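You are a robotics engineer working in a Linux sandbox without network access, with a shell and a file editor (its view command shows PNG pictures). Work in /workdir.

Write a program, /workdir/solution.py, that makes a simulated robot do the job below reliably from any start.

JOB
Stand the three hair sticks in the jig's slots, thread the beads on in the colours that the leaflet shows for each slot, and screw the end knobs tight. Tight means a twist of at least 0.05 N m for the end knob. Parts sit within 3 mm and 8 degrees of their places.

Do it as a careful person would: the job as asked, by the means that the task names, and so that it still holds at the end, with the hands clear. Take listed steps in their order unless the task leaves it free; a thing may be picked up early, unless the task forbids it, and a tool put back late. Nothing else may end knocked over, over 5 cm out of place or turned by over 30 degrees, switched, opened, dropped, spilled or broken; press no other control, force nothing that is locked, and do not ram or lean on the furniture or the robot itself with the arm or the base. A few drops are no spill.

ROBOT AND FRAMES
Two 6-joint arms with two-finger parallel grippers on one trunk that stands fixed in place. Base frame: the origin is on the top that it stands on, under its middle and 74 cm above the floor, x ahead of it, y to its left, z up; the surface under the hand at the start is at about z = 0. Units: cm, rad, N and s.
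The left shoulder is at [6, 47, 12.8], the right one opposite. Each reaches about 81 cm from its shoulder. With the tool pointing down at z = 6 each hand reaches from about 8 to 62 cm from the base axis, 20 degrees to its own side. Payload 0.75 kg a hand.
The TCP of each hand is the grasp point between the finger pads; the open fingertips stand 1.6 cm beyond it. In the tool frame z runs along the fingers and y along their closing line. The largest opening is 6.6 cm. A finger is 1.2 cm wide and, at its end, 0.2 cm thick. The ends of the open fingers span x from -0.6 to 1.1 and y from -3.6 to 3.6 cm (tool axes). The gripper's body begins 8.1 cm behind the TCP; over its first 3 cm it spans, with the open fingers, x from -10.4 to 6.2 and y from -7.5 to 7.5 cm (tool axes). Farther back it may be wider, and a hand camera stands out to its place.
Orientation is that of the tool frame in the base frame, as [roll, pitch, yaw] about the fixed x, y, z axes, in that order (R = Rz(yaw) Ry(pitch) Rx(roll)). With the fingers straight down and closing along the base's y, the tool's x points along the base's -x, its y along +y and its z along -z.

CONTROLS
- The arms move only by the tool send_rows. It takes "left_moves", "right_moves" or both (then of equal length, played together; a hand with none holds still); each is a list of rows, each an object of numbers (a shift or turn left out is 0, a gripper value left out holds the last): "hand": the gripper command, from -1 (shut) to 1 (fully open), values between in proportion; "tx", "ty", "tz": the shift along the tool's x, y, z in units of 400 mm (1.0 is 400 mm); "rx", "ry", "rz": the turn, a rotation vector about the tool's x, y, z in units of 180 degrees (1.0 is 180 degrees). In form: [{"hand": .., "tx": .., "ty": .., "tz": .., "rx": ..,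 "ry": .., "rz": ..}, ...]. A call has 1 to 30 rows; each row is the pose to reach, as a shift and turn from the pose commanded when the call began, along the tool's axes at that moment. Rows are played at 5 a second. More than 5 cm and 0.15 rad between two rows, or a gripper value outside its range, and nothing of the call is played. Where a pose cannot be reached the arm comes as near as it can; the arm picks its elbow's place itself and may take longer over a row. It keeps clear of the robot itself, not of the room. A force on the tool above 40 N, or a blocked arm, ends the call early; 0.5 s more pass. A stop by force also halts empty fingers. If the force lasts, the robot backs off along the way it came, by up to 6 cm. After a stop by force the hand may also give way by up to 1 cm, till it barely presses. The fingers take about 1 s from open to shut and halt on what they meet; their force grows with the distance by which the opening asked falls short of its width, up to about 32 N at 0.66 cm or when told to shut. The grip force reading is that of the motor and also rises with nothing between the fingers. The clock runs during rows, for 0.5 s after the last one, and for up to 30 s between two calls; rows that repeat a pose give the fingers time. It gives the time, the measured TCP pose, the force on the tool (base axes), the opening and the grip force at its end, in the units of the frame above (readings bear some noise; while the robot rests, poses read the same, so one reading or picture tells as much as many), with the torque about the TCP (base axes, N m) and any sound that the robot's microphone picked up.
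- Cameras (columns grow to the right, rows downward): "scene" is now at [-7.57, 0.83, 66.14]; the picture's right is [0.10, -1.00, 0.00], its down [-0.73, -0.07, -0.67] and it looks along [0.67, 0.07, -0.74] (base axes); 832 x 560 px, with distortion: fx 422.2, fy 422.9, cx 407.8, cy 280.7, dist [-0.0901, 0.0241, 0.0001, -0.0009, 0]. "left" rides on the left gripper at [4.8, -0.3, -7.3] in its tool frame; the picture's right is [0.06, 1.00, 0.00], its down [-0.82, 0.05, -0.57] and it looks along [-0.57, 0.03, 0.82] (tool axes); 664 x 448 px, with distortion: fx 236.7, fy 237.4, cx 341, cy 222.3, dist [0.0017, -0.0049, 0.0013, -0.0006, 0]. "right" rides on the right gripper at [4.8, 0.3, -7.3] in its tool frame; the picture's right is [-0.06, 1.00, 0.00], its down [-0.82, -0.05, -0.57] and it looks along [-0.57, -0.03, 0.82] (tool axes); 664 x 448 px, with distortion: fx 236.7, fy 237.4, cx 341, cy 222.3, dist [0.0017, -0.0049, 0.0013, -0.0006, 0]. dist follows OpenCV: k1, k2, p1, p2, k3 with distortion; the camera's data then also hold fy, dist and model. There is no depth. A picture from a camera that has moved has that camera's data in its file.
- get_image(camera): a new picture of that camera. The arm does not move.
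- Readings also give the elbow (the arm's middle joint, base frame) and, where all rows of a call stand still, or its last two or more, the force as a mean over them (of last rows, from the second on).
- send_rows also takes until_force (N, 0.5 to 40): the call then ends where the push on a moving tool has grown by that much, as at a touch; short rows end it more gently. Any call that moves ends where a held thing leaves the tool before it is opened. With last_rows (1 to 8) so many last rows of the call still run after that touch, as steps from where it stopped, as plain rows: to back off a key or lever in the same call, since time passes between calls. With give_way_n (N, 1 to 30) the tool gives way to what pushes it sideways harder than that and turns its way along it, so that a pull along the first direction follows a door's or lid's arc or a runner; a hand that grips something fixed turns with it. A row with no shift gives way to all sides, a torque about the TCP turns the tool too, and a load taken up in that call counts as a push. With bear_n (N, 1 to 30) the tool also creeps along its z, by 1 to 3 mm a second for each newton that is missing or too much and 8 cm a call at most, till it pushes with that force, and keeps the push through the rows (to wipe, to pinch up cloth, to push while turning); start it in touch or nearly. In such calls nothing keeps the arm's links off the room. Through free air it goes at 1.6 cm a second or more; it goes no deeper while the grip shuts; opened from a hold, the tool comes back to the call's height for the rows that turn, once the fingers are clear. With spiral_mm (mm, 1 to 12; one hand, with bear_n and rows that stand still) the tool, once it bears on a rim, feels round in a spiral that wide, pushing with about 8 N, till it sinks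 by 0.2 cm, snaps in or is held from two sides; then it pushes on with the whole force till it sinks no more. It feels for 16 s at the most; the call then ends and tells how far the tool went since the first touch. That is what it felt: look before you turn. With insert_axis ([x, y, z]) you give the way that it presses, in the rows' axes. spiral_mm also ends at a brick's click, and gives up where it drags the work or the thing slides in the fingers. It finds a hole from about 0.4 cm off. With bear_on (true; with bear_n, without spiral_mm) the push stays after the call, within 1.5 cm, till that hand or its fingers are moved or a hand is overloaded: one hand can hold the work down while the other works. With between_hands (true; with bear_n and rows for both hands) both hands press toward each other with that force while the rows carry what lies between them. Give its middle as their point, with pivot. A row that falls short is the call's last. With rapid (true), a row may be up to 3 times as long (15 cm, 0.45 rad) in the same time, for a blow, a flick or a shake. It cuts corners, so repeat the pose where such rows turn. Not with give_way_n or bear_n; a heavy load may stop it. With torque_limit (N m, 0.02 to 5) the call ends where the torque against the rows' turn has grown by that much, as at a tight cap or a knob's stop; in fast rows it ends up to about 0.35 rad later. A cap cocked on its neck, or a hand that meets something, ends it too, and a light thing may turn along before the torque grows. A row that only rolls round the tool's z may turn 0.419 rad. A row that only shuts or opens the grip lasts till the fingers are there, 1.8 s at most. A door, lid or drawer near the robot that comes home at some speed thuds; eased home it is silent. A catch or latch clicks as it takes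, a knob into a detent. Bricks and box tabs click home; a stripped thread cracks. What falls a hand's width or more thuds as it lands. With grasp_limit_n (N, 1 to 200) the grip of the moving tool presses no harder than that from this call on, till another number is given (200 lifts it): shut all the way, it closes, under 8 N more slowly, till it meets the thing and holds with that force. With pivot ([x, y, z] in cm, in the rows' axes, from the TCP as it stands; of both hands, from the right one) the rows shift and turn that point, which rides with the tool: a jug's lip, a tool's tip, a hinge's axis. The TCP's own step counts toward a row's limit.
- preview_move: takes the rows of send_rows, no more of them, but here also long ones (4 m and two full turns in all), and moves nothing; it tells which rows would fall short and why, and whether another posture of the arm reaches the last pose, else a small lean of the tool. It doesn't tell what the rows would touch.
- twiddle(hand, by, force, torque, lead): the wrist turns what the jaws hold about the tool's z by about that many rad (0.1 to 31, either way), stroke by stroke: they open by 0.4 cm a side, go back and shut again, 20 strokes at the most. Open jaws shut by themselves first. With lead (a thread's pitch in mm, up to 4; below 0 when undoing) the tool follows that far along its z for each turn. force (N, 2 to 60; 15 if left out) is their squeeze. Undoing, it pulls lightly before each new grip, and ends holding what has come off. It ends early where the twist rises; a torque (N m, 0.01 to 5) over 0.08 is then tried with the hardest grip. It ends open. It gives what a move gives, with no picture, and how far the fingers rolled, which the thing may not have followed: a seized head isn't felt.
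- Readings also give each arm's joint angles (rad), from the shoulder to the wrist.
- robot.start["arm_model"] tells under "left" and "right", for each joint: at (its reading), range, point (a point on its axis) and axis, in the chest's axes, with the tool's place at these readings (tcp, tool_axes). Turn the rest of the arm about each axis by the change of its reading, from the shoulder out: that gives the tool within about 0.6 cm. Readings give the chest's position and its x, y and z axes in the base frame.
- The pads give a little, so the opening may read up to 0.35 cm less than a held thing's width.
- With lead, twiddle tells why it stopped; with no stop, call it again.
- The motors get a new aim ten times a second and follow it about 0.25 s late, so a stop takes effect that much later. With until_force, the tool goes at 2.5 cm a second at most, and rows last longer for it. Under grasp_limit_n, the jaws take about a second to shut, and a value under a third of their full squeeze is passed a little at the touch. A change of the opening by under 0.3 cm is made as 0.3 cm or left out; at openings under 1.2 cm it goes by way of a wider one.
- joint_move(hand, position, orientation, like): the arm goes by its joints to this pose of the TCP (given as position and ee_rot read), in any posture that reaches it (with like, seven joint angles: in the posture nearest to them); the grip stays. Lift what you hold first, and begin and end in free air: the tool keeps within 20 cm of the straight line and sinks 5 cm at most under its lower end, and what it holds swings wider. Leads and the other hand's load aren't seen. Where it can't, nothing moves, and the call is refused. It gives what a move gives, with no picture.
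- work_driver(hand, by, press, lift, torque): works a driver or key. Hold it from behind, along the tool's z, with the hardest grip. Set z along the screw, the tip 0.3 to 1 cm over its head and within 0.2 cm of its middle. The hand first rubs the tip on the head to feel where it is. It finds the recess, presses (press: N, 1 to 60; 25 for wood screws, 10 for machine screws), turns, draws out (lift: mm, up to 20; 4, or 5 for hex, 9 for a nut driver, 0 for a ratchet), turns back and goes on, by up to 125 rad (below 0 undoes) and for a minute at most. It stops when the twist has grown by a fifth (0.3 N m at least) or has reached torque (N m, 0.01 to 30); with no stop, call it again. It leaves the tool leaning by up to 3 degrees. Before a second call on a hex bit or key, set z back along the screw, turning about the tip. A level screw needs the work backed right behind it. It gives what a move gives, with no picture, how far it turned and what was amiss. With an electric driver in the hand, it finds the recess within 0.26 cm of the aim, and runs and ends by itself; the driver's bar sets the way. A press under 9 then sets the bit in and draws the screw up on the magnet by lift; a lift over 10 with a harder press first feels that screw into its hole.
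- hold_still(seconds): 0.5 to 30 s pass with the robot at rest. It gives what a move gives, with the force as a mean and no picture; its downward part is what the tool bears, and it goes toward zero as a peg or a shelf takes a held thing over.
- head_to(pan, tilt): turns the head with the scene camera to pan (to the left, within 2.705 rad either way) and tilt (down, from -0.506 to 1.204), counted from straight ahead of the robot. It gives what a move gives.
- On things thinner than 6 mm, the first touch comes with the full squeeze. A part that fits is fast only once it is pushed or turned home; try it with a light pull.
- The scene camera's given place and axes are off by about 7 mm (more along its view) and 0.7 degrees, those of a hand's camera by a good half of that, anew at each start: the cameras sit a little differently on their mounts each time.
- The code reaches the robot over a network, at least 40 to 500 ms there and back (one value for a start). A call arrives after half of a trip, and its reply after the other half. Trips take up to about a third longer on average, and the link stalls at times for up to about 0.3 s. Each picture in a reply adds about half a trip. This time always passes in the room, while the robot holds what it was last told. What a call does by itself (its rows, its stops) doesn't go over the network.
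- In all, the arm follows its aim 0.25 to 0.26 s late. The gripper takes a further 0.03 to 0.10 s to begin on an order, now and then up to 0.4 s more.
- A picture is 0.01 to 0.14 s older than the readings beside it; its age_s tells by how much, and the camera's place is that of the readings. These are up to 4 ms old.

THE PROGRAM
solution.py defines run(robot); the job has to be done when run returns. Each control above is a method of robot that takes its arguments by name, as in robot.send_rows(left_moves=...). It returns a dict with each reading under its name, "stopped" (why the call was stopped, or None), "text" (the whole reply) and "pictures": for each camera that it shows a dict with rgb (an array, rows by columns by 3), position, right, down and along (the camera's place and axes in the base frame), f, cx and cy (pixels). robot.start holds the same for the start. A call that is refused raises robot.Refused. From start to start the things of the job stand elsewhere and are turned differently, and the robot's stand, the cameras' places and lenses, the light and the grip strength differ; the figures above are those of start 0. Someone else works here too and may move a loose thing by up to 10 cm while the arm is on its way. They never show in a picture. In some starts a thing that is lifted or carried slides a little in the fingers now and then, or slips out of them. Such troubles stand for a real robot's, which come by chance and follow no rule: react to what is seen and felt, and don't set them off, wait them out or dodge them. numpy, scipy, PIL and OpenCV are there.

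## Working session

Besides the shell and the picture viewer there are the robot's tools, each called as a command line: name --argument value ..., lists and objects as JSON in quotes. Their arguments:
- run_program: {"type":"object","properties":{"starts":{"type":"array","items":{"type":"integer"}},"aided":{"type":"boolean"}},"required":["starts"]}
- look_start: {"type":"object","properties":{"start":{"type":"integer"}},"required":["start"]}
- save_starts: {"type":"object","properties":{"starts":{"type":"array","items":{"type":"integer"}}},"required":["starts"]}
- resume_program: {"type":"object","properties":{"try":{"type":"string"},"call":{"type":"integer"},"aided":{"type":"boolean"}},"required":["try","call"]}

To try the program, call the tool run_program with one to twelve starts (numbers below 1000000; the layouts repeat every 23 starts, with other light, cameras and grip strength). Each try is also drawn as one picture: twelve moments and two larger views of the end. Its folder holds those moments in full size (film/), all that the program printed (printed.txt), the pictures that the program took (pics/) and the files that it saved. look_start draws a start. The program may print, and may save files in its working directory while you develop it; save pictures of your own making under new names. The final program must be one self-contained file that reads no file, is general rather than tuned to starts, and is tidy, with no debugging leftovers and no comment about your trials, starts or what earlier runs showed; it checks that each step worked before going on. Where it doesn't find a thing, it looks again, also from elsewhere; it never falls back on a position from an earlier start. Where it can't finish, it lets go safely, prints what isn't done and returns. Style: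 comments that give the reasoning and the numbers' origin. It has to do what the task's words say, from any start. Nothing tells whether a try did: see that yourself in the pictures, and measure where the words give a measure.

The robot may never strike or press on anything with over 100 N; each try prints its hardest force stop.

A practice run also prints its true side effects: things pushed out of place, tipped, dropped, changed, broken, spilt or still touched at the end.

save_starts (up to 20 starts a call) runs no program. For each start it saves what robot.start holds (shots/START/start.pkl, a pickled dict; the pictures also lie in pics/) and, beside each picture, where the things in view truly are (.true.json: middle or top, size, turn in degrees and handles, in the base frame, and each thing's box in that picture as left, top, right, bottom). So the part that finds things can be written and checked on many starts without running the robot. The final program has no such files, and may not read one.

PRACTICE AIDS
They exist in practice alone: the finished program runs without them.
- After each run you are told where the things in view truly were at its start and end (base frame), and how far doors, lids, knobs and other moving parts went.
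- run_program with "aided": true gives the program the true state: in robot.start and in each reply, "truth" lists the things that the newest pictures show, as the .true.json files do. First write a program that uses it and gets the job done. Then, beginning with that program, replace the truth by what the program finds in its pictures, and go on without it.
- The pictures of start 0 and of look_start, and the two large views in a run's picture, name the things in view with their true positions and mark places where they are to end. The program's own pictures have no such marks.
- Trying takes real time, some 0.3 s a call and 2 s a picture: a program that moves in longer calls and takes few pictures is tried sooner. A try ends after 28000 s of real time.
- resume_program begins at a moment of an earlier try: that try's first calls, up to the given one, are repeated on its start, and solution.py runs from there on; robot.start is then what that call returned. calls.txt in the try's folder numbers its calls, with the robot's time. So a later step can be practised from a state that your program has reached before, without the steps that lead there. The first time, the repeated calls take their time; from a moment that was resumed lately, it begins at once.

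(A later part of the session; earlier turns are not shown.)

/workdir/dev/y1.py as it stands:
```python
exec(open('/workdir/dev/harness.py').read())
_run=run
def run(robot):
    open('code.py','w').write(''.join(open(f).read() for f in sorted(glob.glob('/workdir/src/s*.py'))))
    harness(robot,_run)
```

```bash
cd /workdir && cat src/s8_sticks.py; ls runs/038_start20 runs/038_start20/film; ls runs/038_start20/pics | tail -8; cat dev/g8.py
```

```text
# ---------------------------------------------------------------- standing the sticks

SEAT = 1.2              # the height of a slot's floor


def stick_points(spot, radius=0.3, top=16.4):
    return np.vstack([post_points(*spot[:2], radius, top), post_points(*spot[:2], 0.7, 11.2)[:18]])


def stick_line(stick):
    return apply(stick, np.linspace(0, STICK_LENGTH, 21)[:, None] * UP)


def find_collar(view, stick, reach):
    """Shifts a standing stick to the roundest brass spot near its collar. Gives a score to 0.5 too."""
    collar, cell = apply(stick, (0, 0, COLLAR)), 0.05
    box = around(collar, reach + 1.2)
    brass = brassiness(from_above(view, collar[2], box, cell)[0])
    score = blurred(brass, 0.4 / cell) - 0.7 * blurred(brass, 0.8 / cell)
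    shifts = np.moveaxis(np.indices(score.shape), 0, -1) * cell + box[::2] - collar[:2]
    best = np.unravel_index((score * np.exp(-0.25 * (norm(shifts) / reach) ** 2)).argmax(), score.shape)
    return moved(stick, np.r_[shifts[best], 0]), score[best]


def find_point(views, mount, held):
    """Swings the held stick about its collar till the blade's outline lies on the edges.

    The blade is a mirror and fades into any one background, but it stays put in all the views."""
    def evidence(pixels, normals):
        return np.mean([contrast(view, pixels, 0.8 * normals) for view in views], 0)

    view, frame = views[0], inverse(mount) @ held
    points, pixels, normals = solid_edges([BLADE], spacing=1.0, held=True)(view, frame)
    points, pixels, normals = select(points[:, 2] < 5, points, pixels, normals)
    lever, end = 1 - points[:, 2:] / COLLAR, points[:, 2] < 1.3
    along, across = (view.project(points + lever * way, frame) - pixels for way in 0.1 * held[:2, :3])
    shifts = np.array(list(itertools.product(np.arange(-0.7, 0.7, 0.02), np.arange(-0.2, 0.21, 0.02))))
    trials = pixels + 10 * (shifts[:, :1, None] * along + shifts[:, 1:, None] * across)
    # The long sides fit at any shift along the blade; the point is where they end.
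    found, beyond = evidence(trials, normals), evidence(trials[:, end] + 4 * unit(along[0]), normals[end])
    score = found[:, ~end].mean(1) + (found[:, end] - beyond).mean(1)
    collar, point = apply(held, (0, 0, COLLAR)), held[:3, 3] + np.r_[shifts[score.argmax()], 0]
    note("point", shifts[score.argmax()], score.max())
    return pose(swing(held[:3, 2], collar - point) @ held[:3, :3], point)


def blade_width(view, stick):
    """The direction across the blade that the head's picture shows, and the blade's width that way.

    The blade is the one narrow stripe near its expected place that hides the mat's blue."""
    across, gap = unit(np.cross(UP, (inverse(stick) @ view.camera[:, 3])[:3])), 0.025
    along, offsets, stripes = np.linspace(1.5, 7, 25)[:, None], np.arange(-3.2, 3.2, gap), []
    for slope in np.arange(-0.15, 0.15, 0.006):
        points = along[..., None] * UP + (offsets + slope * (along - 4.5))[..., None] * across
        blue = sample(view.image, view.project(apply(stick, points))) @ [-1, 0, 1]
        mat = 0.9 * np.percentile(blue, 80)
        hidden = np.float32(np.clip((mat - blue) / (mat + 10), 0, 1))
        stripes.append(cv2.morphologyEx(hidden, cv2.MORPH_TOPHAT, np.ones((1, int(1.25 / gap)))))
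    score = ndimage.gaussian_filter1d(np.mean(stripes, 1) ** 3, 0.3 / gap, axis=1) * (np.abs(offsets) < 1.8)
    best, middle = np.unravel_index(score.argmax(), score.shape)
    return across, gap * np.median(stripes[best][:, np.abs(offsets - offsets[middle]) < 0.65].sum(1))


class Sticks:
    """Takes the sticks from their rack, by the collar, and stands them in the slots."""

    def __init__(self, bench):
        self.bench, self.arm, self.room = bench, bench.left, bench.room
        self.rack, self.mouths, self.home = None, [], None          # home: the mouth of the present stick's hole
        self.held = None                    # the pose in the tool frame of the stick being carried

    def find(self, view):
        score, self.rack = find_rack(view, (12, 58, -5, 56))
        note("rack", score, self.rack[:2, 3], heading(self.rack[:, 0]))
        if score < 0.3:
            return False
        self.room.add_ledge("rack foot", self.rack, (8.2, 3.2, 1.0))
        self.room.add_ledge("rack", self.rack, (7.4, 1.4, RACK_TOP))
        self.mouths = list(apply(self.rack, [(x, 0, RACK_TOP) for x in (RACK_PITCH, 0, -RACK_PITCH)]))      # by slot
        for slot, mouth in enumerate(self.mouths):
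            self.room.things["racked", slot] = stick_points(mouth)
        return True

    def sight(self, stick, reach):
        """The pose of a standing stick whose collar is within reach of where it is expected."""
        view = self.bench.look(self.arm)
        stick, brass = find_collar(view, stick, reach)
        fit = Fit(solid_edges(BRASS_WORK, COLLAR_RIM), [(view, view.camera)], stick, [0.1, 0.1, 0.08, 0.04, 0.04, 0],
                  (12, 5, 3, 1.5), brass_inside, stick @ pose(position=(0, 0, COLLAR)))
        note("stick", fit.support, fit.count, brass, apply(fit.frame, (0, 0, COLLAR)), fit.frame[:3, 2])
        if fit.support < 0.2 or brass < 0.15:
            raise Trouble("no stick is where it should be")
        return fit.frame

    def hold(self, held):
        self.held = moved(held, [0, -apply(held, (0, 0, COLLAR))[1], 0])        # the fingers centre it
        self.bench.load = stick_line(self.held)

    def release(self):
        self.arm.grip(2.6)
        self.held, self.bench.load = None, ()

    def pick(self, slot):
        """Takes a slot's stick from its hole in the rack. Returns False if it is not there."""
        bench, arm = self.bench, self.arm
        row = heading(self.rack[:, 0])
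        yaw = row - np.copysign(0.35, row)     # the fingers close across the row, the camera looks a little past it
        self.home = self.mouths[slot]
        stick = flat(*self.home[:2], 0, RACK_FLOOR)
        self.room.things["racked", slot] = stick_points(self.home)

        def above(height):
            level = pointing_down((0, 0, 0), yaw)[:3, :3]
            tool = pose(swing(UP, stick[:3, 2]) @ level, apply(stick, (0, 0, COLLAR)))
            return tool @ pose(position=(-0.2, 0, -0.75 - height))

        bench.travel(arm, above(9), 2.8)
        try:
            stick = self.sight(stick, 1.5)
            arm.go(above(8), speed=1)
            arm.go(above(3), speed=1.5)
            stick = self.sight(stick, 0.6)
        except Trouble:
            del self.room.things["racked", slot]
            return False
        self.home[:2] = apply(stick, (0, 0, RACK_TOP - RACK_FLOOR))[:2]
        arm.go(above(1), speed=0.7)
        arm.reach(above(0), 0.2, 0.5)
        held = inverse(arm.tool()) @ stick
        arm.grip(0, grasp_limit_n=200)
        note("grip", arm.width, arm.squeeze)
        if not arm.holds(1.2):
            arm.grip(2.8)
            raise Trouble("the fingers missed the stick's collar")
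        self.hold(held)
        del self.room.things["racked", slot]
        arm.go(moved(arm.tool(), 6.5 * UP), speed=1.5, free=False)
        return True

    def find_turn(self):
        """Rolls the stick before the head's camera; the blade's changing width tells how it is turned."""
        bench, arm = self.bench, self.arm
        eye = bench.face_jig()
        middle = eye + 30 * unit(apply(bench.jig, (-10, -6, 0)) - eye)          # with the bare mat behind it
        bench.travel(arm, back(pointing_down(middle, heading(middle - arm.shoulder), 0.9), 6))
        seen = []
        for roll in arm.command[5] + np.radians(np.arange(-82.5, 83, 15)):
            arm.roll(roll, 0.3)
            seen.append(blade_width(bench.look(), arm.tool() @ self.held))
        across, widths = (np.array(x) for x in zip(*seen))
        yaws = np.radians(range(180))
        misfit = [np.std(np.ptp(across @ turn(yaw * UP) @ SECTION.T, axis=1) - widths) for yaw in yaws]
        note("turn", int(np.argmin(misfit)), min(misfit), widths)
        if min(misfit) > 0.1:               # the widths themselves scatter by 0.17 over half a turn
            raise Trouble("the blade was not made out")
        self.held = self.held @ flat(0, 0, yaws[np.argmin(misfit)])

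    def fit_held(self, views):
        """Fits the brass work in the hand. The stick may have slid along the fingers since last seen."""
        fits = []
        for slide in (0, -0.7, 0.6, -1.4):
            start = moved(self.held, slide * UP)
            fits.append(Fit(solid_edges(BRASS_WORK, COLLAR_RIM, 3, True), [(view, self.arm.mount) for view in views],
                            start, [0.2, 0.1, 0.25, 0.06, 0.04, 0], (28, 10, 4, 2, 1.5), brass_inside,
                            start @ pose(position=(0, 0, COLLAR))))
            if fits[-1].support > 0.65:
                break
        fit = max(fits, key=lambda fit: fit.support)
        note("held", [fit.support for fit in fits], apply(fit.frame, (0, 0, COLLAR)), fit.frame[:3, 3])
        if fit.support < 0.45:
            raise Trouble("the stick was not made out in the hand")
        return fit.frame

    def measure(self):
        """The dark blade's point shows only against a light ground, so it is carried across the jig."""
        bench, arm, views = self.bench, self.arm, []
        for x in np.linspace(-9, 4, 6):
            bench.travel(arm, pointing_down(apply(bench.jig, (x, 7, 19.5))))
            views.append(bench.look(arm))
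        self.held = find_point(views, arm.mount, self.fit_held(views))

    def insert(self, slot):
        """Lowers the blade into a slot, which takes it from 0.15 cm off. Returns whether it is in.

        The soft arm lags its command when the point lands beside the slot."""
        bench, arm = self.bench, self.arm
        mouth = bench.jig @ flat(0, SLOTS[slot], 0, BLOCK[2])
        if (mouth @ inverse(self.held))[:3, 1] @ bench.jig[:3, 1] < 0:
            self.held = self.held @ flat(0, 0, np.pi)

        def at(height, aside=0.0):
            return mouth @ pose(position=(aside, 0, height)) @ inverse(self.held)

        bench.travel(arm, at(2.5))
        arm.go(at(1.5), speed=0.5)
        mouth = inverse(bench.drift(bench.look(arm))) @ mouth
        for aside in (0, 0.12, -0.12, 0.25, -0.25):
            arm.go(at(0.9, aside), speed=0.5)
            arm.reach(at(0.3, aside), (0.05, 0.05, 0.15), 0.4)
            for height in (-0.35, -0.7):
                arm.go(at(height, aside), speed=0.5, free=False)
            note("  peck", aside, arm.miss(at(-0.7, aside)))
            if arm.miss(at(-0.7, aside))[2] > -0.5:
                for height in (-1.2, -2, -3, -3.7, -4.3):
                    arm.go(at(height, aside), speed=0.5, free=False)
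                    if arm.miss(at(height, aside))[2] < -1.5:
                        break
                point = (inverse(mouth) @ arm.tool() @ self.fit_held([bench.look(arm)]))[:3, 3]
                note("  depth", arm.miss(at(height, aside)), point)
                if point[2] < -2 and norm(point[:2]) < 0.8:
                    return True
                break
        arm.go(moved(arm.tool(), (at(2.5)[2, 3] - arm.tool()[2, 3]) * UP), speed=1, free=False)
        return False

    def is_standing(self, slot):
        bench, stick = self.bench, self.bench.jig @ flat(0, SLOTS[slot], 0, SEAT)
        self.room.things["stood", slot] = stick_points(stick[:3, 3])
        bench.travel(self.arm, pointing_down(apply(stick, (0, 0, STICK_LENGTH + 3.5)), heading(stick[:, 0])), 2.6)
        view = bench.look(self.arm)
        tip, score = find_tip(view, stick, PLAY)
        brass = find_collar(view, leant(stick, tip), 0.3)[1]
        note("standing", score, brass)
        if score < 0.2 or brass < 0.2:
            del self.room.things["stood", slot]
        return ("stood", slot) in self.room.things

    def stand(self, slot):
        """With the stick in the hand."""
        self.find_turn()
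        self.measure()
        if not self.insert(slot):
            raise Trouble("the blade did not go into the slot")
        self.release()
        self.arm.go(moved(self.arm.tool(), 8.5 * UP), speed=2)
runs/038_start20:
calls.txt
film
film.png
pics
printed.txt
solution.py

runs/038_start20/film:
00_0s.png
01_71s.png
02_151s.png
03_218s.png
04_230s.png
05_385s.png
06_477s.png
07_654s.png
08_808s.png
09_1005s.png
10_1372s.png
11_1488s.png
954_left.json
954_left.png
956_left.json
956_left.png
958_left.json
958_left.png
966_left.json
966_left.png
# pictures of the given calls
exec(open('/workdir/dev/harness.py').read())
ims=[]; box=eval(sys.argv[3]); s=float(sys.argv[4]); want=eval(sys.argv[2])
L=load_log(sys.argv[1])[1]
for i,(n,k,r,jpg) in enumerate(L):
    if i+1 in want:
        for c,f in jpg.items(): ims.append(draw(View(dict(r['pictures'][c],rgb=cv2.imdecode(f,1))),[],s,box,text=str(i+1)))
sheet(ims,int(sys.argv[5]))
```

```bash
cd /workdir && cat > dev/ends.py <<'E'
import sys,glob,cv2,numpy as np
ims=[]
for run in sys.argv[1:]:
    fs=sorted(glob.glob(f'runs/{run}/pics/*_left.png'),key=lambda f:int(f.split('/')[-1].split('_')[0]))
    im=cv2.imread(fs[-1])[40:340,130:550]
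    f=sorted(glob.glob(f'runs/{run}/film/*.png'))[-1]
    cv2.putText(im,run,(4,16),0,.55,(0,255,255),2); ims.append(im)
while len(ims)%4: ims.append(np.zeros_like(ims[0]))
cv2.imwrite('v/a.png',np.vstack([np.hstack(ims[k:k+4]) for k in range(0,len(ims),4)]))
E
python dev/ends.py 037_start12 037_start13 037_start14 037_start15 038_start16 038_start17 038_start18 038_start20 038_start21; python -c "
import cv2; print(cv2.imread('/workdir/runs/038_start20/film/11_1488s.png').shape, cv2.imread('/workdir/runs/038_start20/film.png').shape)"
```

```text
(400, 640, 3) (1000, 1280, 3)
```

View /workdir/v/a.png

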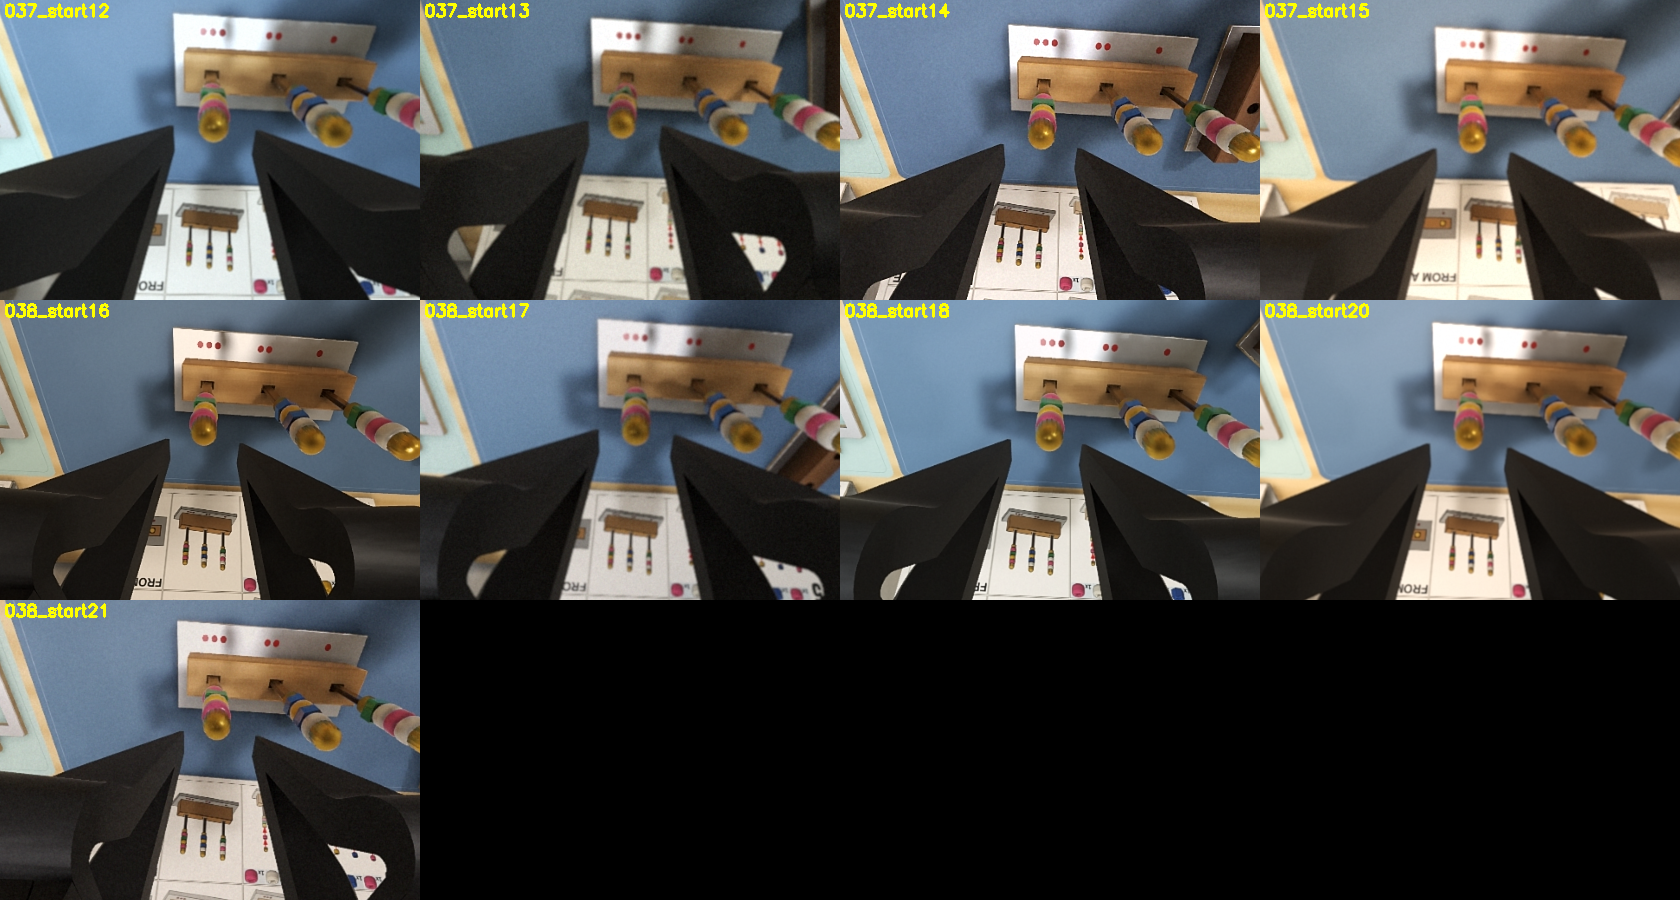

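View /workdir/runs/038_start20/film.png

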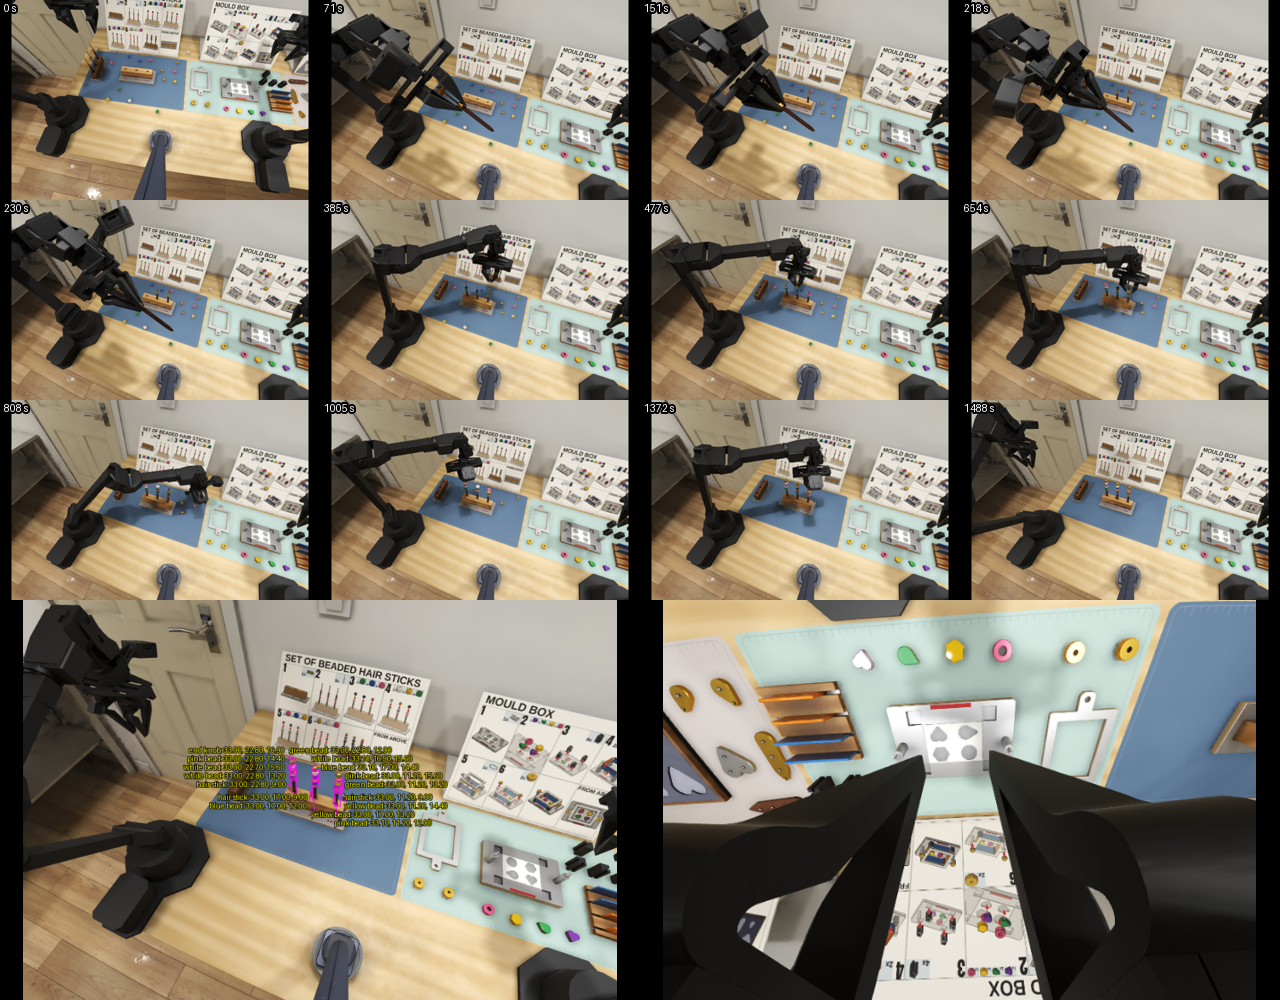

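```bash
cd /workdir && cp dev/y1.py solution.py
```

```text
(no output)
```

run_program --starts '[19,47,42]'

```text
start 19: the program ran to its end; ended at 1583 s after 985 calls; force stops 0; side effects: none; picture: runs/041_start19/film.png
truly, at the start (base frame, cm): hair stick middle [33.4, 38.0, 8.6], turned -68.0 degrees; green bead middle [15.5, 22.4, 0.6], turned -134.0 degrees; white bead middle [17.5, 37.4, 0.6], turned 118.0 degrees; pink bead middle [36.5, -9.2, 0.6], turned -111.0 degrees; white bead middle [26.2, 0.4, 0.6], turned 99.0 degrees; hair stick middle [38.0, 38.2, 8.6], turned -133.0 degrees; blue bead middle [26.8, 36.0, 0.6], turned -91.0 degrees; yellow bead middle [27.2, -6.2, 0.6], turned 1.0 degrees; blue bead middle [45.5, 4.1, 0.6], turned 95.0 degrees; white bead middle [11.9, -3.5, 0.6], turned -29.0 degrees; hair stick middle [42.9, 38.0, 8.6], turned -23.0 degrees; pink bead middle [25.4, 24.1, 0.6], turned -151.0 degrees; green bead middle [18.2, 5.9, 0.6], turned 163.0 degrees; yellow bead middle [28.6, 31.8, 0.6], turned 13.0 degrees; pink bead middle [13.7, 16.0, 0.6], turned 93.0 degrees; end knob middle [33.0, -2.8, 0.7], turned -83.0 degrees
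truly, at the end (base frame, cm): hair stick middle [33.0, 11.2, 9.0], turned -90.0 degrees; green bead middle [33.1, 11.1, 13.2], turned 0.0 degrees; white bead middle [33.2, 22.7, 15.6], turned 107.0 degrees; pink bead middle [33.1, 22.8, 14.4], turned 35.0 degrees; white bead middle [33.1, 22.7, 13.2], turned 160.0 degrees; hair stick middle [33.0, 17.0, 9.0], turned -92.0 degrees; blue bead middle [33.0, 17.0, 12.0], turned -128.0 degrees; yellow bead middle [33.0, 17.0, 13.2], turned 159.0 degrees; blue bead middle [33.1, 17.0, 14.4], turned 9.0 degrees; white bead middle [33.1, 17.0, 15.6], turned 47.0 degrees; hair stick middle [33.1, 22.7, 9.0], turned 90.0 degrees; pink bead middle [33.1, 11.1, 12.0], turned -2.0 degrees; green bead middle [33.1, 22.7, 12.0], turned -87.0 degrees; yellow bead middle [33.1, 11.1, 14.4], turned 36.0 degrees; pink bead middle [33.1, 11.1, 15.6], turned 170.0 degrees; end knob middle [33.2, 22.7, 16.9], turned -32.0 degrees
While trying to thread bead 2 in slot 3: the green part is no longer in place.
While trying to thread bead 3 in slot 2: the part was not made out in the hand.
While trying to thread bead 3 in slot 2: the part was not made out in the hand.
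The job is done.
calls 985 cpu 43

start 47: the program ran to its end; ended at 1738 s after 987 calls; force stops 0; side effects: none; picture: runs/041_start47/film.png
truly, at the start (base frame, cm): hair stick middle [28.7, 40.4, 8.6], turned -67.0 degrees; green bead middle [29.7, -8.6, 0.6], turned 159.0 degrees; white bead middle [34.3, 33.4, 0.6], turned 71.0 degrees; pink bead middle [26.9, -4.0, 0.6], turned 169.0 degrees; white bead middle [45.5, 40.6, 0.6], turned -120.0 degrees; hair stick middle [33.3, 40.6, 8.6], turned -132.0 degrees; blue bead middle [24.1, 16.4, 0.6], turned -117.0 degrees; yellow bead middle [38.5, -1.7, 0.6], turned 146.0 degrees; blue bead middle [24.1, 27.7, 0.6], turned 27.0 degrees; white bead middle [33.8, -7.1, 0.6], turned -178.0 degrees; hair stick middle [38.2, 40.5, 8.6], turned -22.0 degrees; pink bead middle [34.3, 47.1, 0.6], turned -3.0 degrees; green bead middle [43.4, 13.1, 0.6], turned -30.0 degrees; yellow bead middle [13.8, 35.1, 0.6], turned 158.0 degrees; pink bead middle [18.9, 29.5, 0.6], turned 41.0 degrees; end knob middle [46.6, 8.8, 0.7], turned -61.0 degrees
truly, at the end (base frame, cm): hair stick middle [33.0, 11.1, 9.0], turned -91.0 degrees; green bead middle [33.1, 22.8, 12.0], turned -179.0 degrees; white bead middle [33.2, 22.8, 15.6], turned 145.0 degrees; pink bead middle [33.0, 11.0, 12.0], turned -159.0 degrees; white bead middle [33.2, 22.8, 13.2], turned -119.0 degrees; hair stick middle [33.0, 17.0, 9.0], turned -91.0 degrees; blue bead middle [33.0, 16.9, 12.0], turned 57.0 degrees; yellow bead middle [33.0, 16.9, 13.2], turned -69.0 degrees; blue bead middle [33.0, 16.9, 14.4], turned -128.0 degrees; white bead middle [33.1, 16.9, 15.6], turned -36.0 degrees; hair stick middle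 [33.1, 22.8, 9.0], turned -92.0 degrees; pink bead middle [32.9, 11.0, 15.6], turned -14.0 degrees; green bead middle [33.0, 11.1, 13.2], turned 85.0 degrees; yellow bead middle [33.0, 11.1, 14.4], turned -178.0 degrees; pink bead middle [33.2, 22.8, 14.4], turned 109.0 degrees; end knob middle [33.2, 22.8, 16.9], turned 80.0 degrees
While trying to stand a stick in slot 1: stopped in row 22 (left hand): the held thing left the tool.
While trying to stand a stick in slot 1: stopped in row 6 (left hand): the held thing left the tool.
While trying to stand a stick in slot 1: stopped in row 5 (left hand): the held thing left the tool.
The job is done.
calls 987 cpu 48

start 42: the program ran to its end; ended at 1595 s after 933 calls; force stops 0; side effects: none; picture: runs/041_start42/film.png
truly, at the start (base frame, cm): hair stick middle [33.4, 38.0, 8.6], turned -68.0 degrees; green bead middle [15.5, 22.4, 0.6], turned -134.0 degrees; white bead middle [17.5, 37.4, 0.6], turned 118.0 degrees; pink bead middle [36.5, -9.2, 0.6], turned -111.0 degrees; white bead middle [26.2, 0.4, 0.6], turned 99.0 degrees; hair stick middle [38.0, 38.2, 8.6], turned -133.0 degrees; blue bead middle [26.8, 36.0, 0.6], turned -91.0 degrees; yellow bead middle [27.2, -6.2, 0.6], turned 1.0 degrees; blue bead middle [45.5, 4.1, 0.6], turned 95.0 degrees; white bead middle [11.9, -3.5, 0.6], turned -29.0 degrees; hair stick middle [42.9, 38.0, 8.6], turned -23.0 degrees; pink bead middle [25.4, 24.1, 0.6], turned -151.0 degrees; green bead middle [18.2, 5.9, 0.6], turned 163.0 degrees; yellow bead middle [28.6, 31.8, 0.6], turned 13.0 degrees; pink bead middle [13.7, 16.0, 0.6], turned 93.0 degrees; end knob middle [33.0, -2.8, 0.7], turned -83.0 degrees
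truly, at the end (base frame, cm): hair stick middle [33.0, 11.2, 9.0], turned -91.0 degrees; green bead middle [33.1, 11.2, 13.2], turned -86.0 degrees; white bead middle [33.2, 17.0, 15.6], turned 172.0 degrees; pink bead middle [33.2, 22.9, 14.4], turned -8.0 degrees; white bead middle [33.2, 22.9, 13.2], turned 156.0 degrees; hair stick middle [33.1, 17.0, 9.0], turned -89.0 degrees; blue bead middle [33.1, 17.0, 12.0], turned -120.0 degrees; yellow bead middle [33.1, 11.1, 14.4], turned 159.0 degrees; blue bead middle [33.2, 17.0, 14.4], turned -123.0 degrees; white bead middle [33.2, 22.9, 15.6], turned 26.0 degrees; hair stick middle [33.1, 22.8, 9.0], turned -90.0 degrees; pink bead middle [33.0, 11.2, 12.0], turned 7.0 degrees; green bead middle [33.2, 22.9, 12.0], turned -89.0 degrees; yellow bead middle [33.2, 17.0, 13.2], turned 40.0 degrees; pink bead middle [33.1, 11.2, 15.6], turned 178.0 degrees; end knob middle [33.2, 17.0, 16.9], turned -37.0 degrees
While trying to thread bead 4 in slot 1: the left arm fell short.
The job is done.
calls 933 cpu 37
```

```bash
cd /workdir && cp hist/built_a.py solution.py; grep -n -B6 -A22 "fell short" runs/041_start42/notes.txt | cut -c1-170; echo; sed -n '/stand a stick in slot 1/,/thread bead 1 in slot 1/p' runs/041_start47/notes.txt | cut -c1-190; grep -A22 "bead 4 in slot 1" runs/041_start19/notes.txt | cut -c1-150
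```

```text
185-505|   down -2.60 [ 0.01 -0.06 -0.12]
186-509| topmost yellow 0.75 [ 0.19 -0.32  0.  ]
187-509| == thread bead 4 in slot 1 779.20 509
188-509| fetch white white 0.80 [18.4 36.   0.6] left
189-511|   is it [white 1] 1.18 [white 0] 0.68 [ 0.02 -0.22  0.04] [ 0. -0.  1.]
190-511| way left [-1.57 0 0] True
191:513| TROUBLE the left arm fell short 
192-517| topmost white 0.48 None
193-519| topmost white 0.48 None
194-519| fetch white white 1.00 [18.42 35.78  0.64] left
195-521|   is it [white 1] 0.50 [white 0] 0 [-0.54 -0.08 -0.04] [0. 0. 1.]
196-521| fetch white white 0.55 [12.4 -5.2  0.6] left
197-523|   is it [white 1] 1.22 [knob -1] 0.50 [ 0.37  0.12 -0.07] [-0.  0.  1.]
198-523| way left [-1.05 0 0] True
199-526| close white 1.21 [-0.01 -0.01 -0.08]
200-529| grip [-0.08 -0.06 -0.  ] 1.51 13.30
201-535| held 0.79 188 [ 0.22 -0.    1.52] [-0.14 -0.    0.05] [-0.06 -0.   -1.  ]
202-535| topmost pink 0.80 [0.01 0.07 0.  ]
203-535| pin 0.50 [-0.08  0.03 15.5 ]
204-539|   down -0.55 [-0.1  -0.01  0.02]
205-540|   down -0.90 [-0.05  0.03 -0.  ]
206-541|   down -1.40 [-0.01 -0.05  0.05]
207-545| topmost white 0.97 [-0.14  0.04  0.  ]
208-545| == thread bead 4 in slot 2 844.40 545
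209-548| search white [[white 0.00 [18.42 35.78  0.64]] [white 0.74 [18.6 28.4  0.6]]]
210-548| fetch white white 0.74 [18.6 28.4  0.6] left
211-550|   is it [white 1] 1.28 [white 0] 0.63 [-0.04 -0.25 -0.  ] [ 0. -0.  1.]
212-550| way left [-1.05 0 0] True
213-553| close white 1.24 [-0.02  0.02  0.03]

161| == stand a stick in slot 1 209.50 161
163| stick 0.52 49 0.47 [38.01 40.1  10.5 ] [0.01 0.04 1.  ]
166| stick 0.68 117 0.49 [38.06 40.11 10.52] [0.03 0.04 1.  ]
169| grip 1.16 32.40
173| STOPPED send_rows stopped in row 22 (left hand): the held thing left the tool; the commanded pose is now the measured one
173| TROUBLE stopped in row 22 (left hand): the held thing left the tool 
176| standing 0.03 0.01
178| stick 0.00 0 0.00 [35.18 37.16 10.5 ] [0. 0. 1.]
181| lying 0.57 [ 4.8 13.4  0.5] [ 0.07 -1.   -0.  ]
183|   near 0.58 [ 4.6 13.8  0.5] [ 0.1  -0.99 -0.  ]
185|   near 0.71 [ 4.8 13.6  0.5] [ 0.07 -1.   -0.  ]
188| stick 0.78 177 0.44 [ 4.93 13.85  0.66] [-0.09  1.   -0.  ]
192| fallen grip [9.70 3.14 0.30] 1.17 32.50
193| STOPPED send_rows stopped in row 6 (left hand): the held thing left the tool; the commanded pose is now the measured one
193| TROUBLE stopped in row 6 (left hand): the held thing left the tool 
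197| standing 0.04 0.01
199| stick 0.00 0 0.00 [35.18 37.16 10.5 ] [0. 0. 1.]
202| lying 0.50 [ 4.2 14.2  0.5] [ 0.07 -1.   -0.  ]
204|   near 0.56 [ 4.2 14.6  0.5] [ 0.07 -1.   -0.  ]
206|   near 0.70 [ 4.4 14.6  0.5] [ 0.07 -1.   -0.  ]
209| stick 0.75 174 0.46 [ 4.57 14.62  0.66] [-0.06  1.    0.01]
212| fallen grip [9.70 3.14 0.30] 1.17 32.90
213| STOPPED send_rows stopped in row 5 (left hand): the held thing left the tool; the commanded pose is now the measured one
213| TROUBLE stopped in row 5 (left hand): the held thing left the tool 
216| standing 0.08 0.02
219| stick 0.00 0 0.00 [35.18 37.16 10.5 ] [-0.  0.  1.]
222| lying 0.41 [ 3.6 14.2  0.5] [ 0.1  -0.99 -0.  ]
225|   near 0.56 [ 3.4 14.6  0.5] [ 0.1  -0.99 -0.  ]
227|   near 0.61 [ 3.6 14.4  0.5] [ 0.1  -0.99 -0.  ]
230| stick 0.73 169 0.47 [ 3.79 14.45  0.72] [-0.09  1.    0.  ]
233| fallen grip [9.70 3.14 0.30] 1.15 32.70
235| way out [ 5.78 15.64 23.31] 1.96
237| held [0.84] [ 0.23 -0.01  1.28] [-8.97  0.03  4.36]
237| hole 0.96 [ 0.16 -0.28  0.  ]
240|   hole [0. 0.] -0.50 [ 0.11 -0.02  0.81]
243| held [0.85] [ 0.2  -0.01  1.37] [-8.97  0.14  4.51]
243| hole 0.97 [ 0.12 -0.24  0.  ]
246|   hole [0.4 0. ] -0.50 [0.08 0.04 0.77]
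249| held [0.85] [ 0.17 -0.01  1.43] [-8.94  0.17  4.77]
249| hole 0.97 [ 0.16 -0.28  0.  ]
252|   hole [0.2  0.35] -0.50 [ 0.02  0.   -0.01]
253|   hole [0.2  0.35] -1 [-0.   -0.02  0.01]
254|   hole [0.2  0.35] -1.60 [ 0.02 -0.03  0.06]
255|   hole [0.2  0.35] -2.30 [-0.01 -0.04 -0.05]
256|   hole [0.2  0.35] -3 [ 0.03 -0.   -0.01]
257| held [0.82] [0.13 0.   1.51] [-9.09  0.15  4.54]
257|   point [ 0.04 -0.3  -3.07]
261| stick 0.63 62 0.48 [38.24 39.76 10.51] [0.04 0.   1.  ]
264| stick 0.68 117 0.49 [38.3  39.77 10.53] [0.07 0.   1.  ]
267| grip 1.13 33.20
295| turn 59 0.03 [0.99 0.89 0.79 0.71 0.47 0.55 0.71 0.78 0.86 0.97 0.93 0.91]
307| held [0.81] [ 0.26 -0.    0.55] [ 0.15 -0.02 10.25]
307| point [-0.1  -0.04] 0.65
310| drift 0.83 133 [-0.48  0.19 -0.09 -0.08  0.15 -0.  ]
314|   peck 0 [ 0.02 -0.03  0.06]
320| held [0.75] [0.26 0.   0.56] [ 0.38 -0.01 10.26]
320|   depth [-0.02  0.    0.03] [-0.01  0.27 -4.34]
324| standing 0.57 0.39
324| == thread bead 1 in slot 1 486.80 324
560| == thread bead 4 in slot 1 821.20 560
560| fetch white white 0.77 [17.2 37.2  0.6] left
562|   is it [white 1] 1.28 [white 0] 0.78 [-0.37  0.09 -0.02] [-0. -0.  1.]
562| way left [-0.52 -0.45 0] True
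565| close white 1.20 [-0.01  0.   -0.02]
568| grip [ 0.02 -0.1   0.06] 1.50 13.00
571| held 0.85 103 [0.16 0.   1.33] [-0.02  0.    0.01] [ 0.42  0.   -0.91]
574| put [-0.02  0.02 -0.06] [22.34 18.93] 1
576| fetch white white 1.00 [22.34 18.93  0.6 ] left
578|   is it [white 1] 1.18 [white 0] 0.56 [ 0.08 -0.29  0.  ] [-0.  0.  1.]
578| way left [-1.05 0 0] True
581| close white 1.18 [0.03 0.   0.  ]
584| grip [ 0.03 -0.01  0.08] 1.50 16.50
590| held 0.78 193 [0.22 0.01 1.22] [-0.1   0.01  0.04] [-0.04  0.01 -1.  ]
590| topmost pink 0.72 [ 0.04 -0.32  0.  ]
590| pin 0.36 [ 0.01 -0.27 15.5 ]
595|   down -0.55 [-0.01 -0.01  0.15]
596|   down -0.90 [0.05 0.03 0.17]
597|   down -1.40 [0.05 0.01 0.09]
601| topmost white 0.74 [ 0.01 -0.29  0.  ]
601| == thread bead 4 in slot 2 889.80 601
601| fetch white white 0.53 [11.6 -3.4  0.6] left
603|   is it [white 1] 1.20 [white 0] 0.70 [-0.25 -0.24 -0.06] [-0.  0.  1.]
```

```bash
cd /workdir && cat src/s8b_fallen.py
```

```text
# ---------------------------------------------------------------- a stick that has fallen

def find_lying(view, tall_things, area):
    """Looks for a thin line of a stick's length with a brass collar and pin, as if it lay on the table.

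    The blade is dark or glares, so it counts by differing from the ground on both its sides.
    Gives a score to 1, the collar's place and the direction from there to the blade's point."""
    top, seen = open_table(view, tall_things, 0.5, area)
    root, yellow = blurred(np.sqrt(top + 8), 0.5), np.float32(-tones(top)[..., 1])
    yellower = cv2.morphologyEx(yellow, cv2.MORPH_TOPHAT, np.ones((11, 11)))
    brass = np.float32(np.clip(np.minimum(yellower, yellow) / 0.35, 0, 1))
    collar, pin = blurred(brass * seen, 1.5), blurred(cv2.dilate(brass, np.ones((3, 3))), 1)
    best = 0, None, None
    for yaw in np.radians(range(0, 180, 2)):
        along, across = turn(yaw * UP).T[:2] / CELL
        ridge = np.minimum(*(norm(root - shifted(root, side * across)) for side in (-0.7, 0.7)))
        ridge = blurred(ridge ** 2 / (ridge ** 2 + 1.5) * seen, 0.7)
        for way in (along, -along):
            line = [shifted(ridge, k * way) for k in (-4.5, -3, 8.4, 1.3, 3, 4.5, 6, 7.2)]
            beyond = (shifted(ridge, -7.5 * way) + shifted(ridge, 12 * way)) / 2
            colours = 1 + sum(shifted(pin, -k * way) - shifted(brass, (k + 0.5) * way) / 2 for k in (2, 4))
            score = collar * (np.mean(line, 0) + np.min(line[3:], 0)) / 2 * (1 - beyond) * colours / 3
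            if score.max() > best[0]:
                i, j = np.unravel_index(score.argmax(), score.shape)
                best = score.max(), np.array([area[0] + i * CELL, area[2] + j * CELL, 0.5]), unit(way)
    return best


def triangulate(eyes, collars, ways):
    """The collar is where the two rays to it meet; the stick lies in both planes through it and an eye."""
    rays = unit(collars - eyes)
    across = np.eye(3) - rays[:, :, None] * rays[:, None]
    collar = np.linalg.solve(across.sum(0), np.einsum("nij,nj->i", across, eyes))
    way = unit(np.cross(*np.cross(rays, ways)))
    way *= np.sign(way @ ways[0])
    if collar[2] < 1.2:                     # within the rays' error of the table: it lies flat
        collar, way = collars.mean(0) + 0.08 * UP, ways.mean(0)
    return pose(swing(UP, -way), collar) @ pose(position=(0, 0, -COLLAR))


def find_hole(view, mouth):
    """The rack's hole, a dark disc 1 cm wide, within 1 cm of where it is expected."""
    spots = mouth + level_shifts(1, 0.04)
    inner, outer = (np.log(sample(view.image, view.project(spots[:, None] + ring(radius, 0, 12)))[..., 0] + 10)
                    for radius in (0.4, 0.62))
    score = np.tanh(np.maximum(outer - inner, 0) / 0.6).mean(1)
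    note("hole", score.max(), spots[score.argmax()] - mouth)
    return spots[score.argmax()] if score.max() > 0.5 else mouth        # a straight edge scores under a half


class Rescue:
    """Takes up a stick that has fallen and stands it in the rack again, whose round holes take it any way round."""

    def __init__(self, sticks):
        self.sticks, self.bench, self.arm, self.room = sticks, sticks.bench, sticks.arm, sticks.room

    def locate(self):
        """Searches for the stick, then looks at it from either side, as it may lie across something."""
        bench, arm = self.bench, self.arm
        self.room.things.pop("fallen", None)
        tall = self.room.fixtures(*self.room.ledges)
        for view in filter(None, bench.searches()):
            score, collar, way = find_lying(view, tall, WORK_AREA)
            note("lying", score, collar, way)
            sightings = []
            for side in (-4, 4, 0) if score > 0.38 else ():
                outward = heading(collar - arm.shoulder)
                view = bench.look_at(arm, collar + 2 * way + side * np.cross(UP, way), 26,
                                     outward + wrap(heading(way) + np.pi / 2 - outward, np.pi) + np.pi * (side == 0))
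                score, *found = find_lying(view, tall, around(collar, 17)) if view else (0,)
                note("  near", score, *found)
                if score > 0.35 and found[1] @ way > 0.7 and norm(found[0] - collar) < 8:
                    sightings.append((view.camera[:3, 3], *found))
                if len(sightings) == 2:
                    stick = triangulate(*map(np.array, zip(*sightings)))
                    self.room.things["fallen"] = stick_line(stick)
                    return stick
        raise Lost("the fallen stick was not found")

    @staticmethod
    def grasp(stick, along, flip, tilt):
        """The height of a stick that leans on something is known to 0.8 only, so the fingers go that much deeper."""
        middle = apply(stick, (0, 0, along))
        return fingertip_grasp(middle, np.clip(middle[2], 0.7, 1.5), heading(stick[:, 2]) + flip, tilt)

    def gap(self, tools, without=()):
        path = [self.arm.solve(tool) for tool in tools]
        return -1 if any(q is None for q in path) else self.room.clearance(self.arm, path, 2.6, (), without)

    def turn_over(self, held):
        """The hole's frame, turned to where the slanting hand has the most room; None if there is none.

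        Only with the collar between the fingers and the pin on its side does the camera show the hole."""
        def room_at(frame):
            high, low = (moved(frame, height * UP) @ inverse(held) for height in (6, -3))
            return self.gap([high, low, back(low, 5)])

        if held[0, 2] < -0.2 or norm(apply(held, (0, 0, COLLAR))[:2]) > 1.2:
            return None
        frame = max((pose(turn(yaw * UP), self.sticks.home) for yaw in np.radians(range(0, 360, 15))), key=room_at)
        return frame if room_at(frame) > 1 else None

    def plan(self, stick, final):
        """A grasp that is clear. A final one slants towards the point far enough to stand the stick up."""
        if final:
            ways = [(COLLAR, np.pi, tilt) for tilt in (0.58, 0.45, 0.3)]
        else:
            ways = itertools.product((COLLAR, 11.8, 13.5, 7.5, 6), (0, np.pi), TILTS)
        for way in ways:
            tool = self.grasp(stick, *way)
            if self.gap([back(tool, distance) for distance in (0, 3, 6)], ["fallen"]) > 0.25:
                if not final or self.turn_over(inverse(tool) @ stick) is not None:
                    return way
        return None

    def take(self, stick):
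        bench, arm, sticks = self.bench, self.arm, self.sticks
        way = self.plan(stick, True) or self.plan(stick, False)
        if way is None:
            raise Trouble("the fallen stick is out of reach")
        bench.travel(arm, back(self.grasp(stick, *way), 6), 2.6)
        arm.go(back(self.grasp(stick, *way), 3), speed=1.2)
        stick = sticks.sight(stick, 0.8)
        tool = self.grasp(stick, *way)
        arm.reach(back(tool, 1.1), 0.2)
        arm.reach(tool, (0.2, 0.2, 0.13), 0.4)
        held = inverse(arm.tool()) @ stick
        arm.grip(0, grasp_limit_n=200)
        note("fallen grip", way, arm.width, arm.squeeze)
        if not arm.holds():
            arm.grip(2.6)
            arm.go(back(tool, 6), speed=1.5)
            raise Trouble("the fingers missed the fallen stick")
        del self.room.things["fallen"]
        sticks.hold(held)
        arm.follow(self.room.lift(arm, arm.q, 22), speed=2, free=False)

    def lay_down(self):
        """Lays the stick on free ground, turned so that a final grasp fits."""
        bench, arm, held = self.bench, self.arm, self.sticks.held
        tilt = np.clip(wrap(np.arctan2(-held[2, 2], held[0, 2]), np.pi), min(TILTS), max(TILTS))
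        for spot, yaw in itertools.product(bench.free_spots(arm, 2.5), np.radians(range(0, 360, 30))):
            tool = pointing_down(np.r_[spot, 0], yaw, tilt)
            lowest = min(apply(tool @ held, np.vstack([BLADE, *BRASS_WORK]))[:, 2].min(),
                         apply(tool, finger_corners(0, 1)[:2])[:, 2].min())
            tool = moved(tool, (0.1 - lowest) * UP)
            if (self.room.floor_gap(stick_line(tool @ held)) > 1.8 and self.gap([tool, back(tool, 5)]) > 0.5
                    and self.plan(tool @ held, True)):
                bench.travel(arm, moved(tool, 5 * UP))
                arm.go(moved(tool, 1.2 * UP), speed=1.2)
                arm.reach(tool, 0.2, 0.4)
                self.sticks.release()
                self.room.things["fallen"] = stick_line(tool @ held)
                arm.go(back(tool, 5), speed=1.5)
                return
        raise Trouble("there is no room to lay the stick down")

    def put_back(self, frame):
        """Turns the hand till the stick hangs upright, and lowers the point into the hole that the camera shows.

        The hole takes the point from 0.4 cm off. A miss turns the stick in the fingers, so it is sighted anew."""
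        bench, arm, sticks = self.bench, self.arm, self.sticks

        def at(height):
            return moved(frame, height * UP) @ inverse(sticks.held)

        for aside in np.vstack([np.zeros(3), ring(0.4, 0, 6)]):
            bench.travel(arm, at(6))
            view = bench.look(arm)
            sticks.hold(sticks.fit_held([view]))
            frame[:3, 3] = find_hole(view, sticks.home) + aside
            arm.go(at(1.8), speed=1)
            arm.reach(at(0.7), 0.15)
            for height in (-0.5, -1, -1.6, -2.3, -3):
                arm.go(at(height), speed=0.5, free=False)
                note("  hole", aside[:2], height, arm.tool()[:3, 3] - at(height)[:3, 3])
                if arm.tool()[2, 3] - at(height)[2, 3] > 0.3 - 0.07 * height:
                    break
            else:
                point = (inverse(frame) @ arm.tool() @ sticks.fit_held([bench.look(arm)]))[:3, 3]
                note("  point", point)
                if norm(point[:2]) < 0.7 and point[2] < -2:
                    sticks.release()
                    arm.go(back(arm.tool(), 5), speed=1.5)
                    return
            arm.go(moved(arm.tool(), (at(3)[2, 3] - arm.tool()[2, 3]) * UP), speed=1, free=False)
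        raise Trouble("the stick did not go into the rack")

    def to_rack(self):
        """From the table or from the hand. An awkward grasp only serves to lay the stick down better."""
        for _ in range(3):
            if self.sticks.held is None:
                self.take(self.locate())
            frame = self.turn_over(self.sticks.held)
            try:
                if frame is not None and self.arm.holds(1.2):
                    return self.put_back(frame)
            except Trouble:
                if not self.arm.holds():
                    raise
            self.lay_down()
        raise Trouble("the fallen stick could not be taken well")
```

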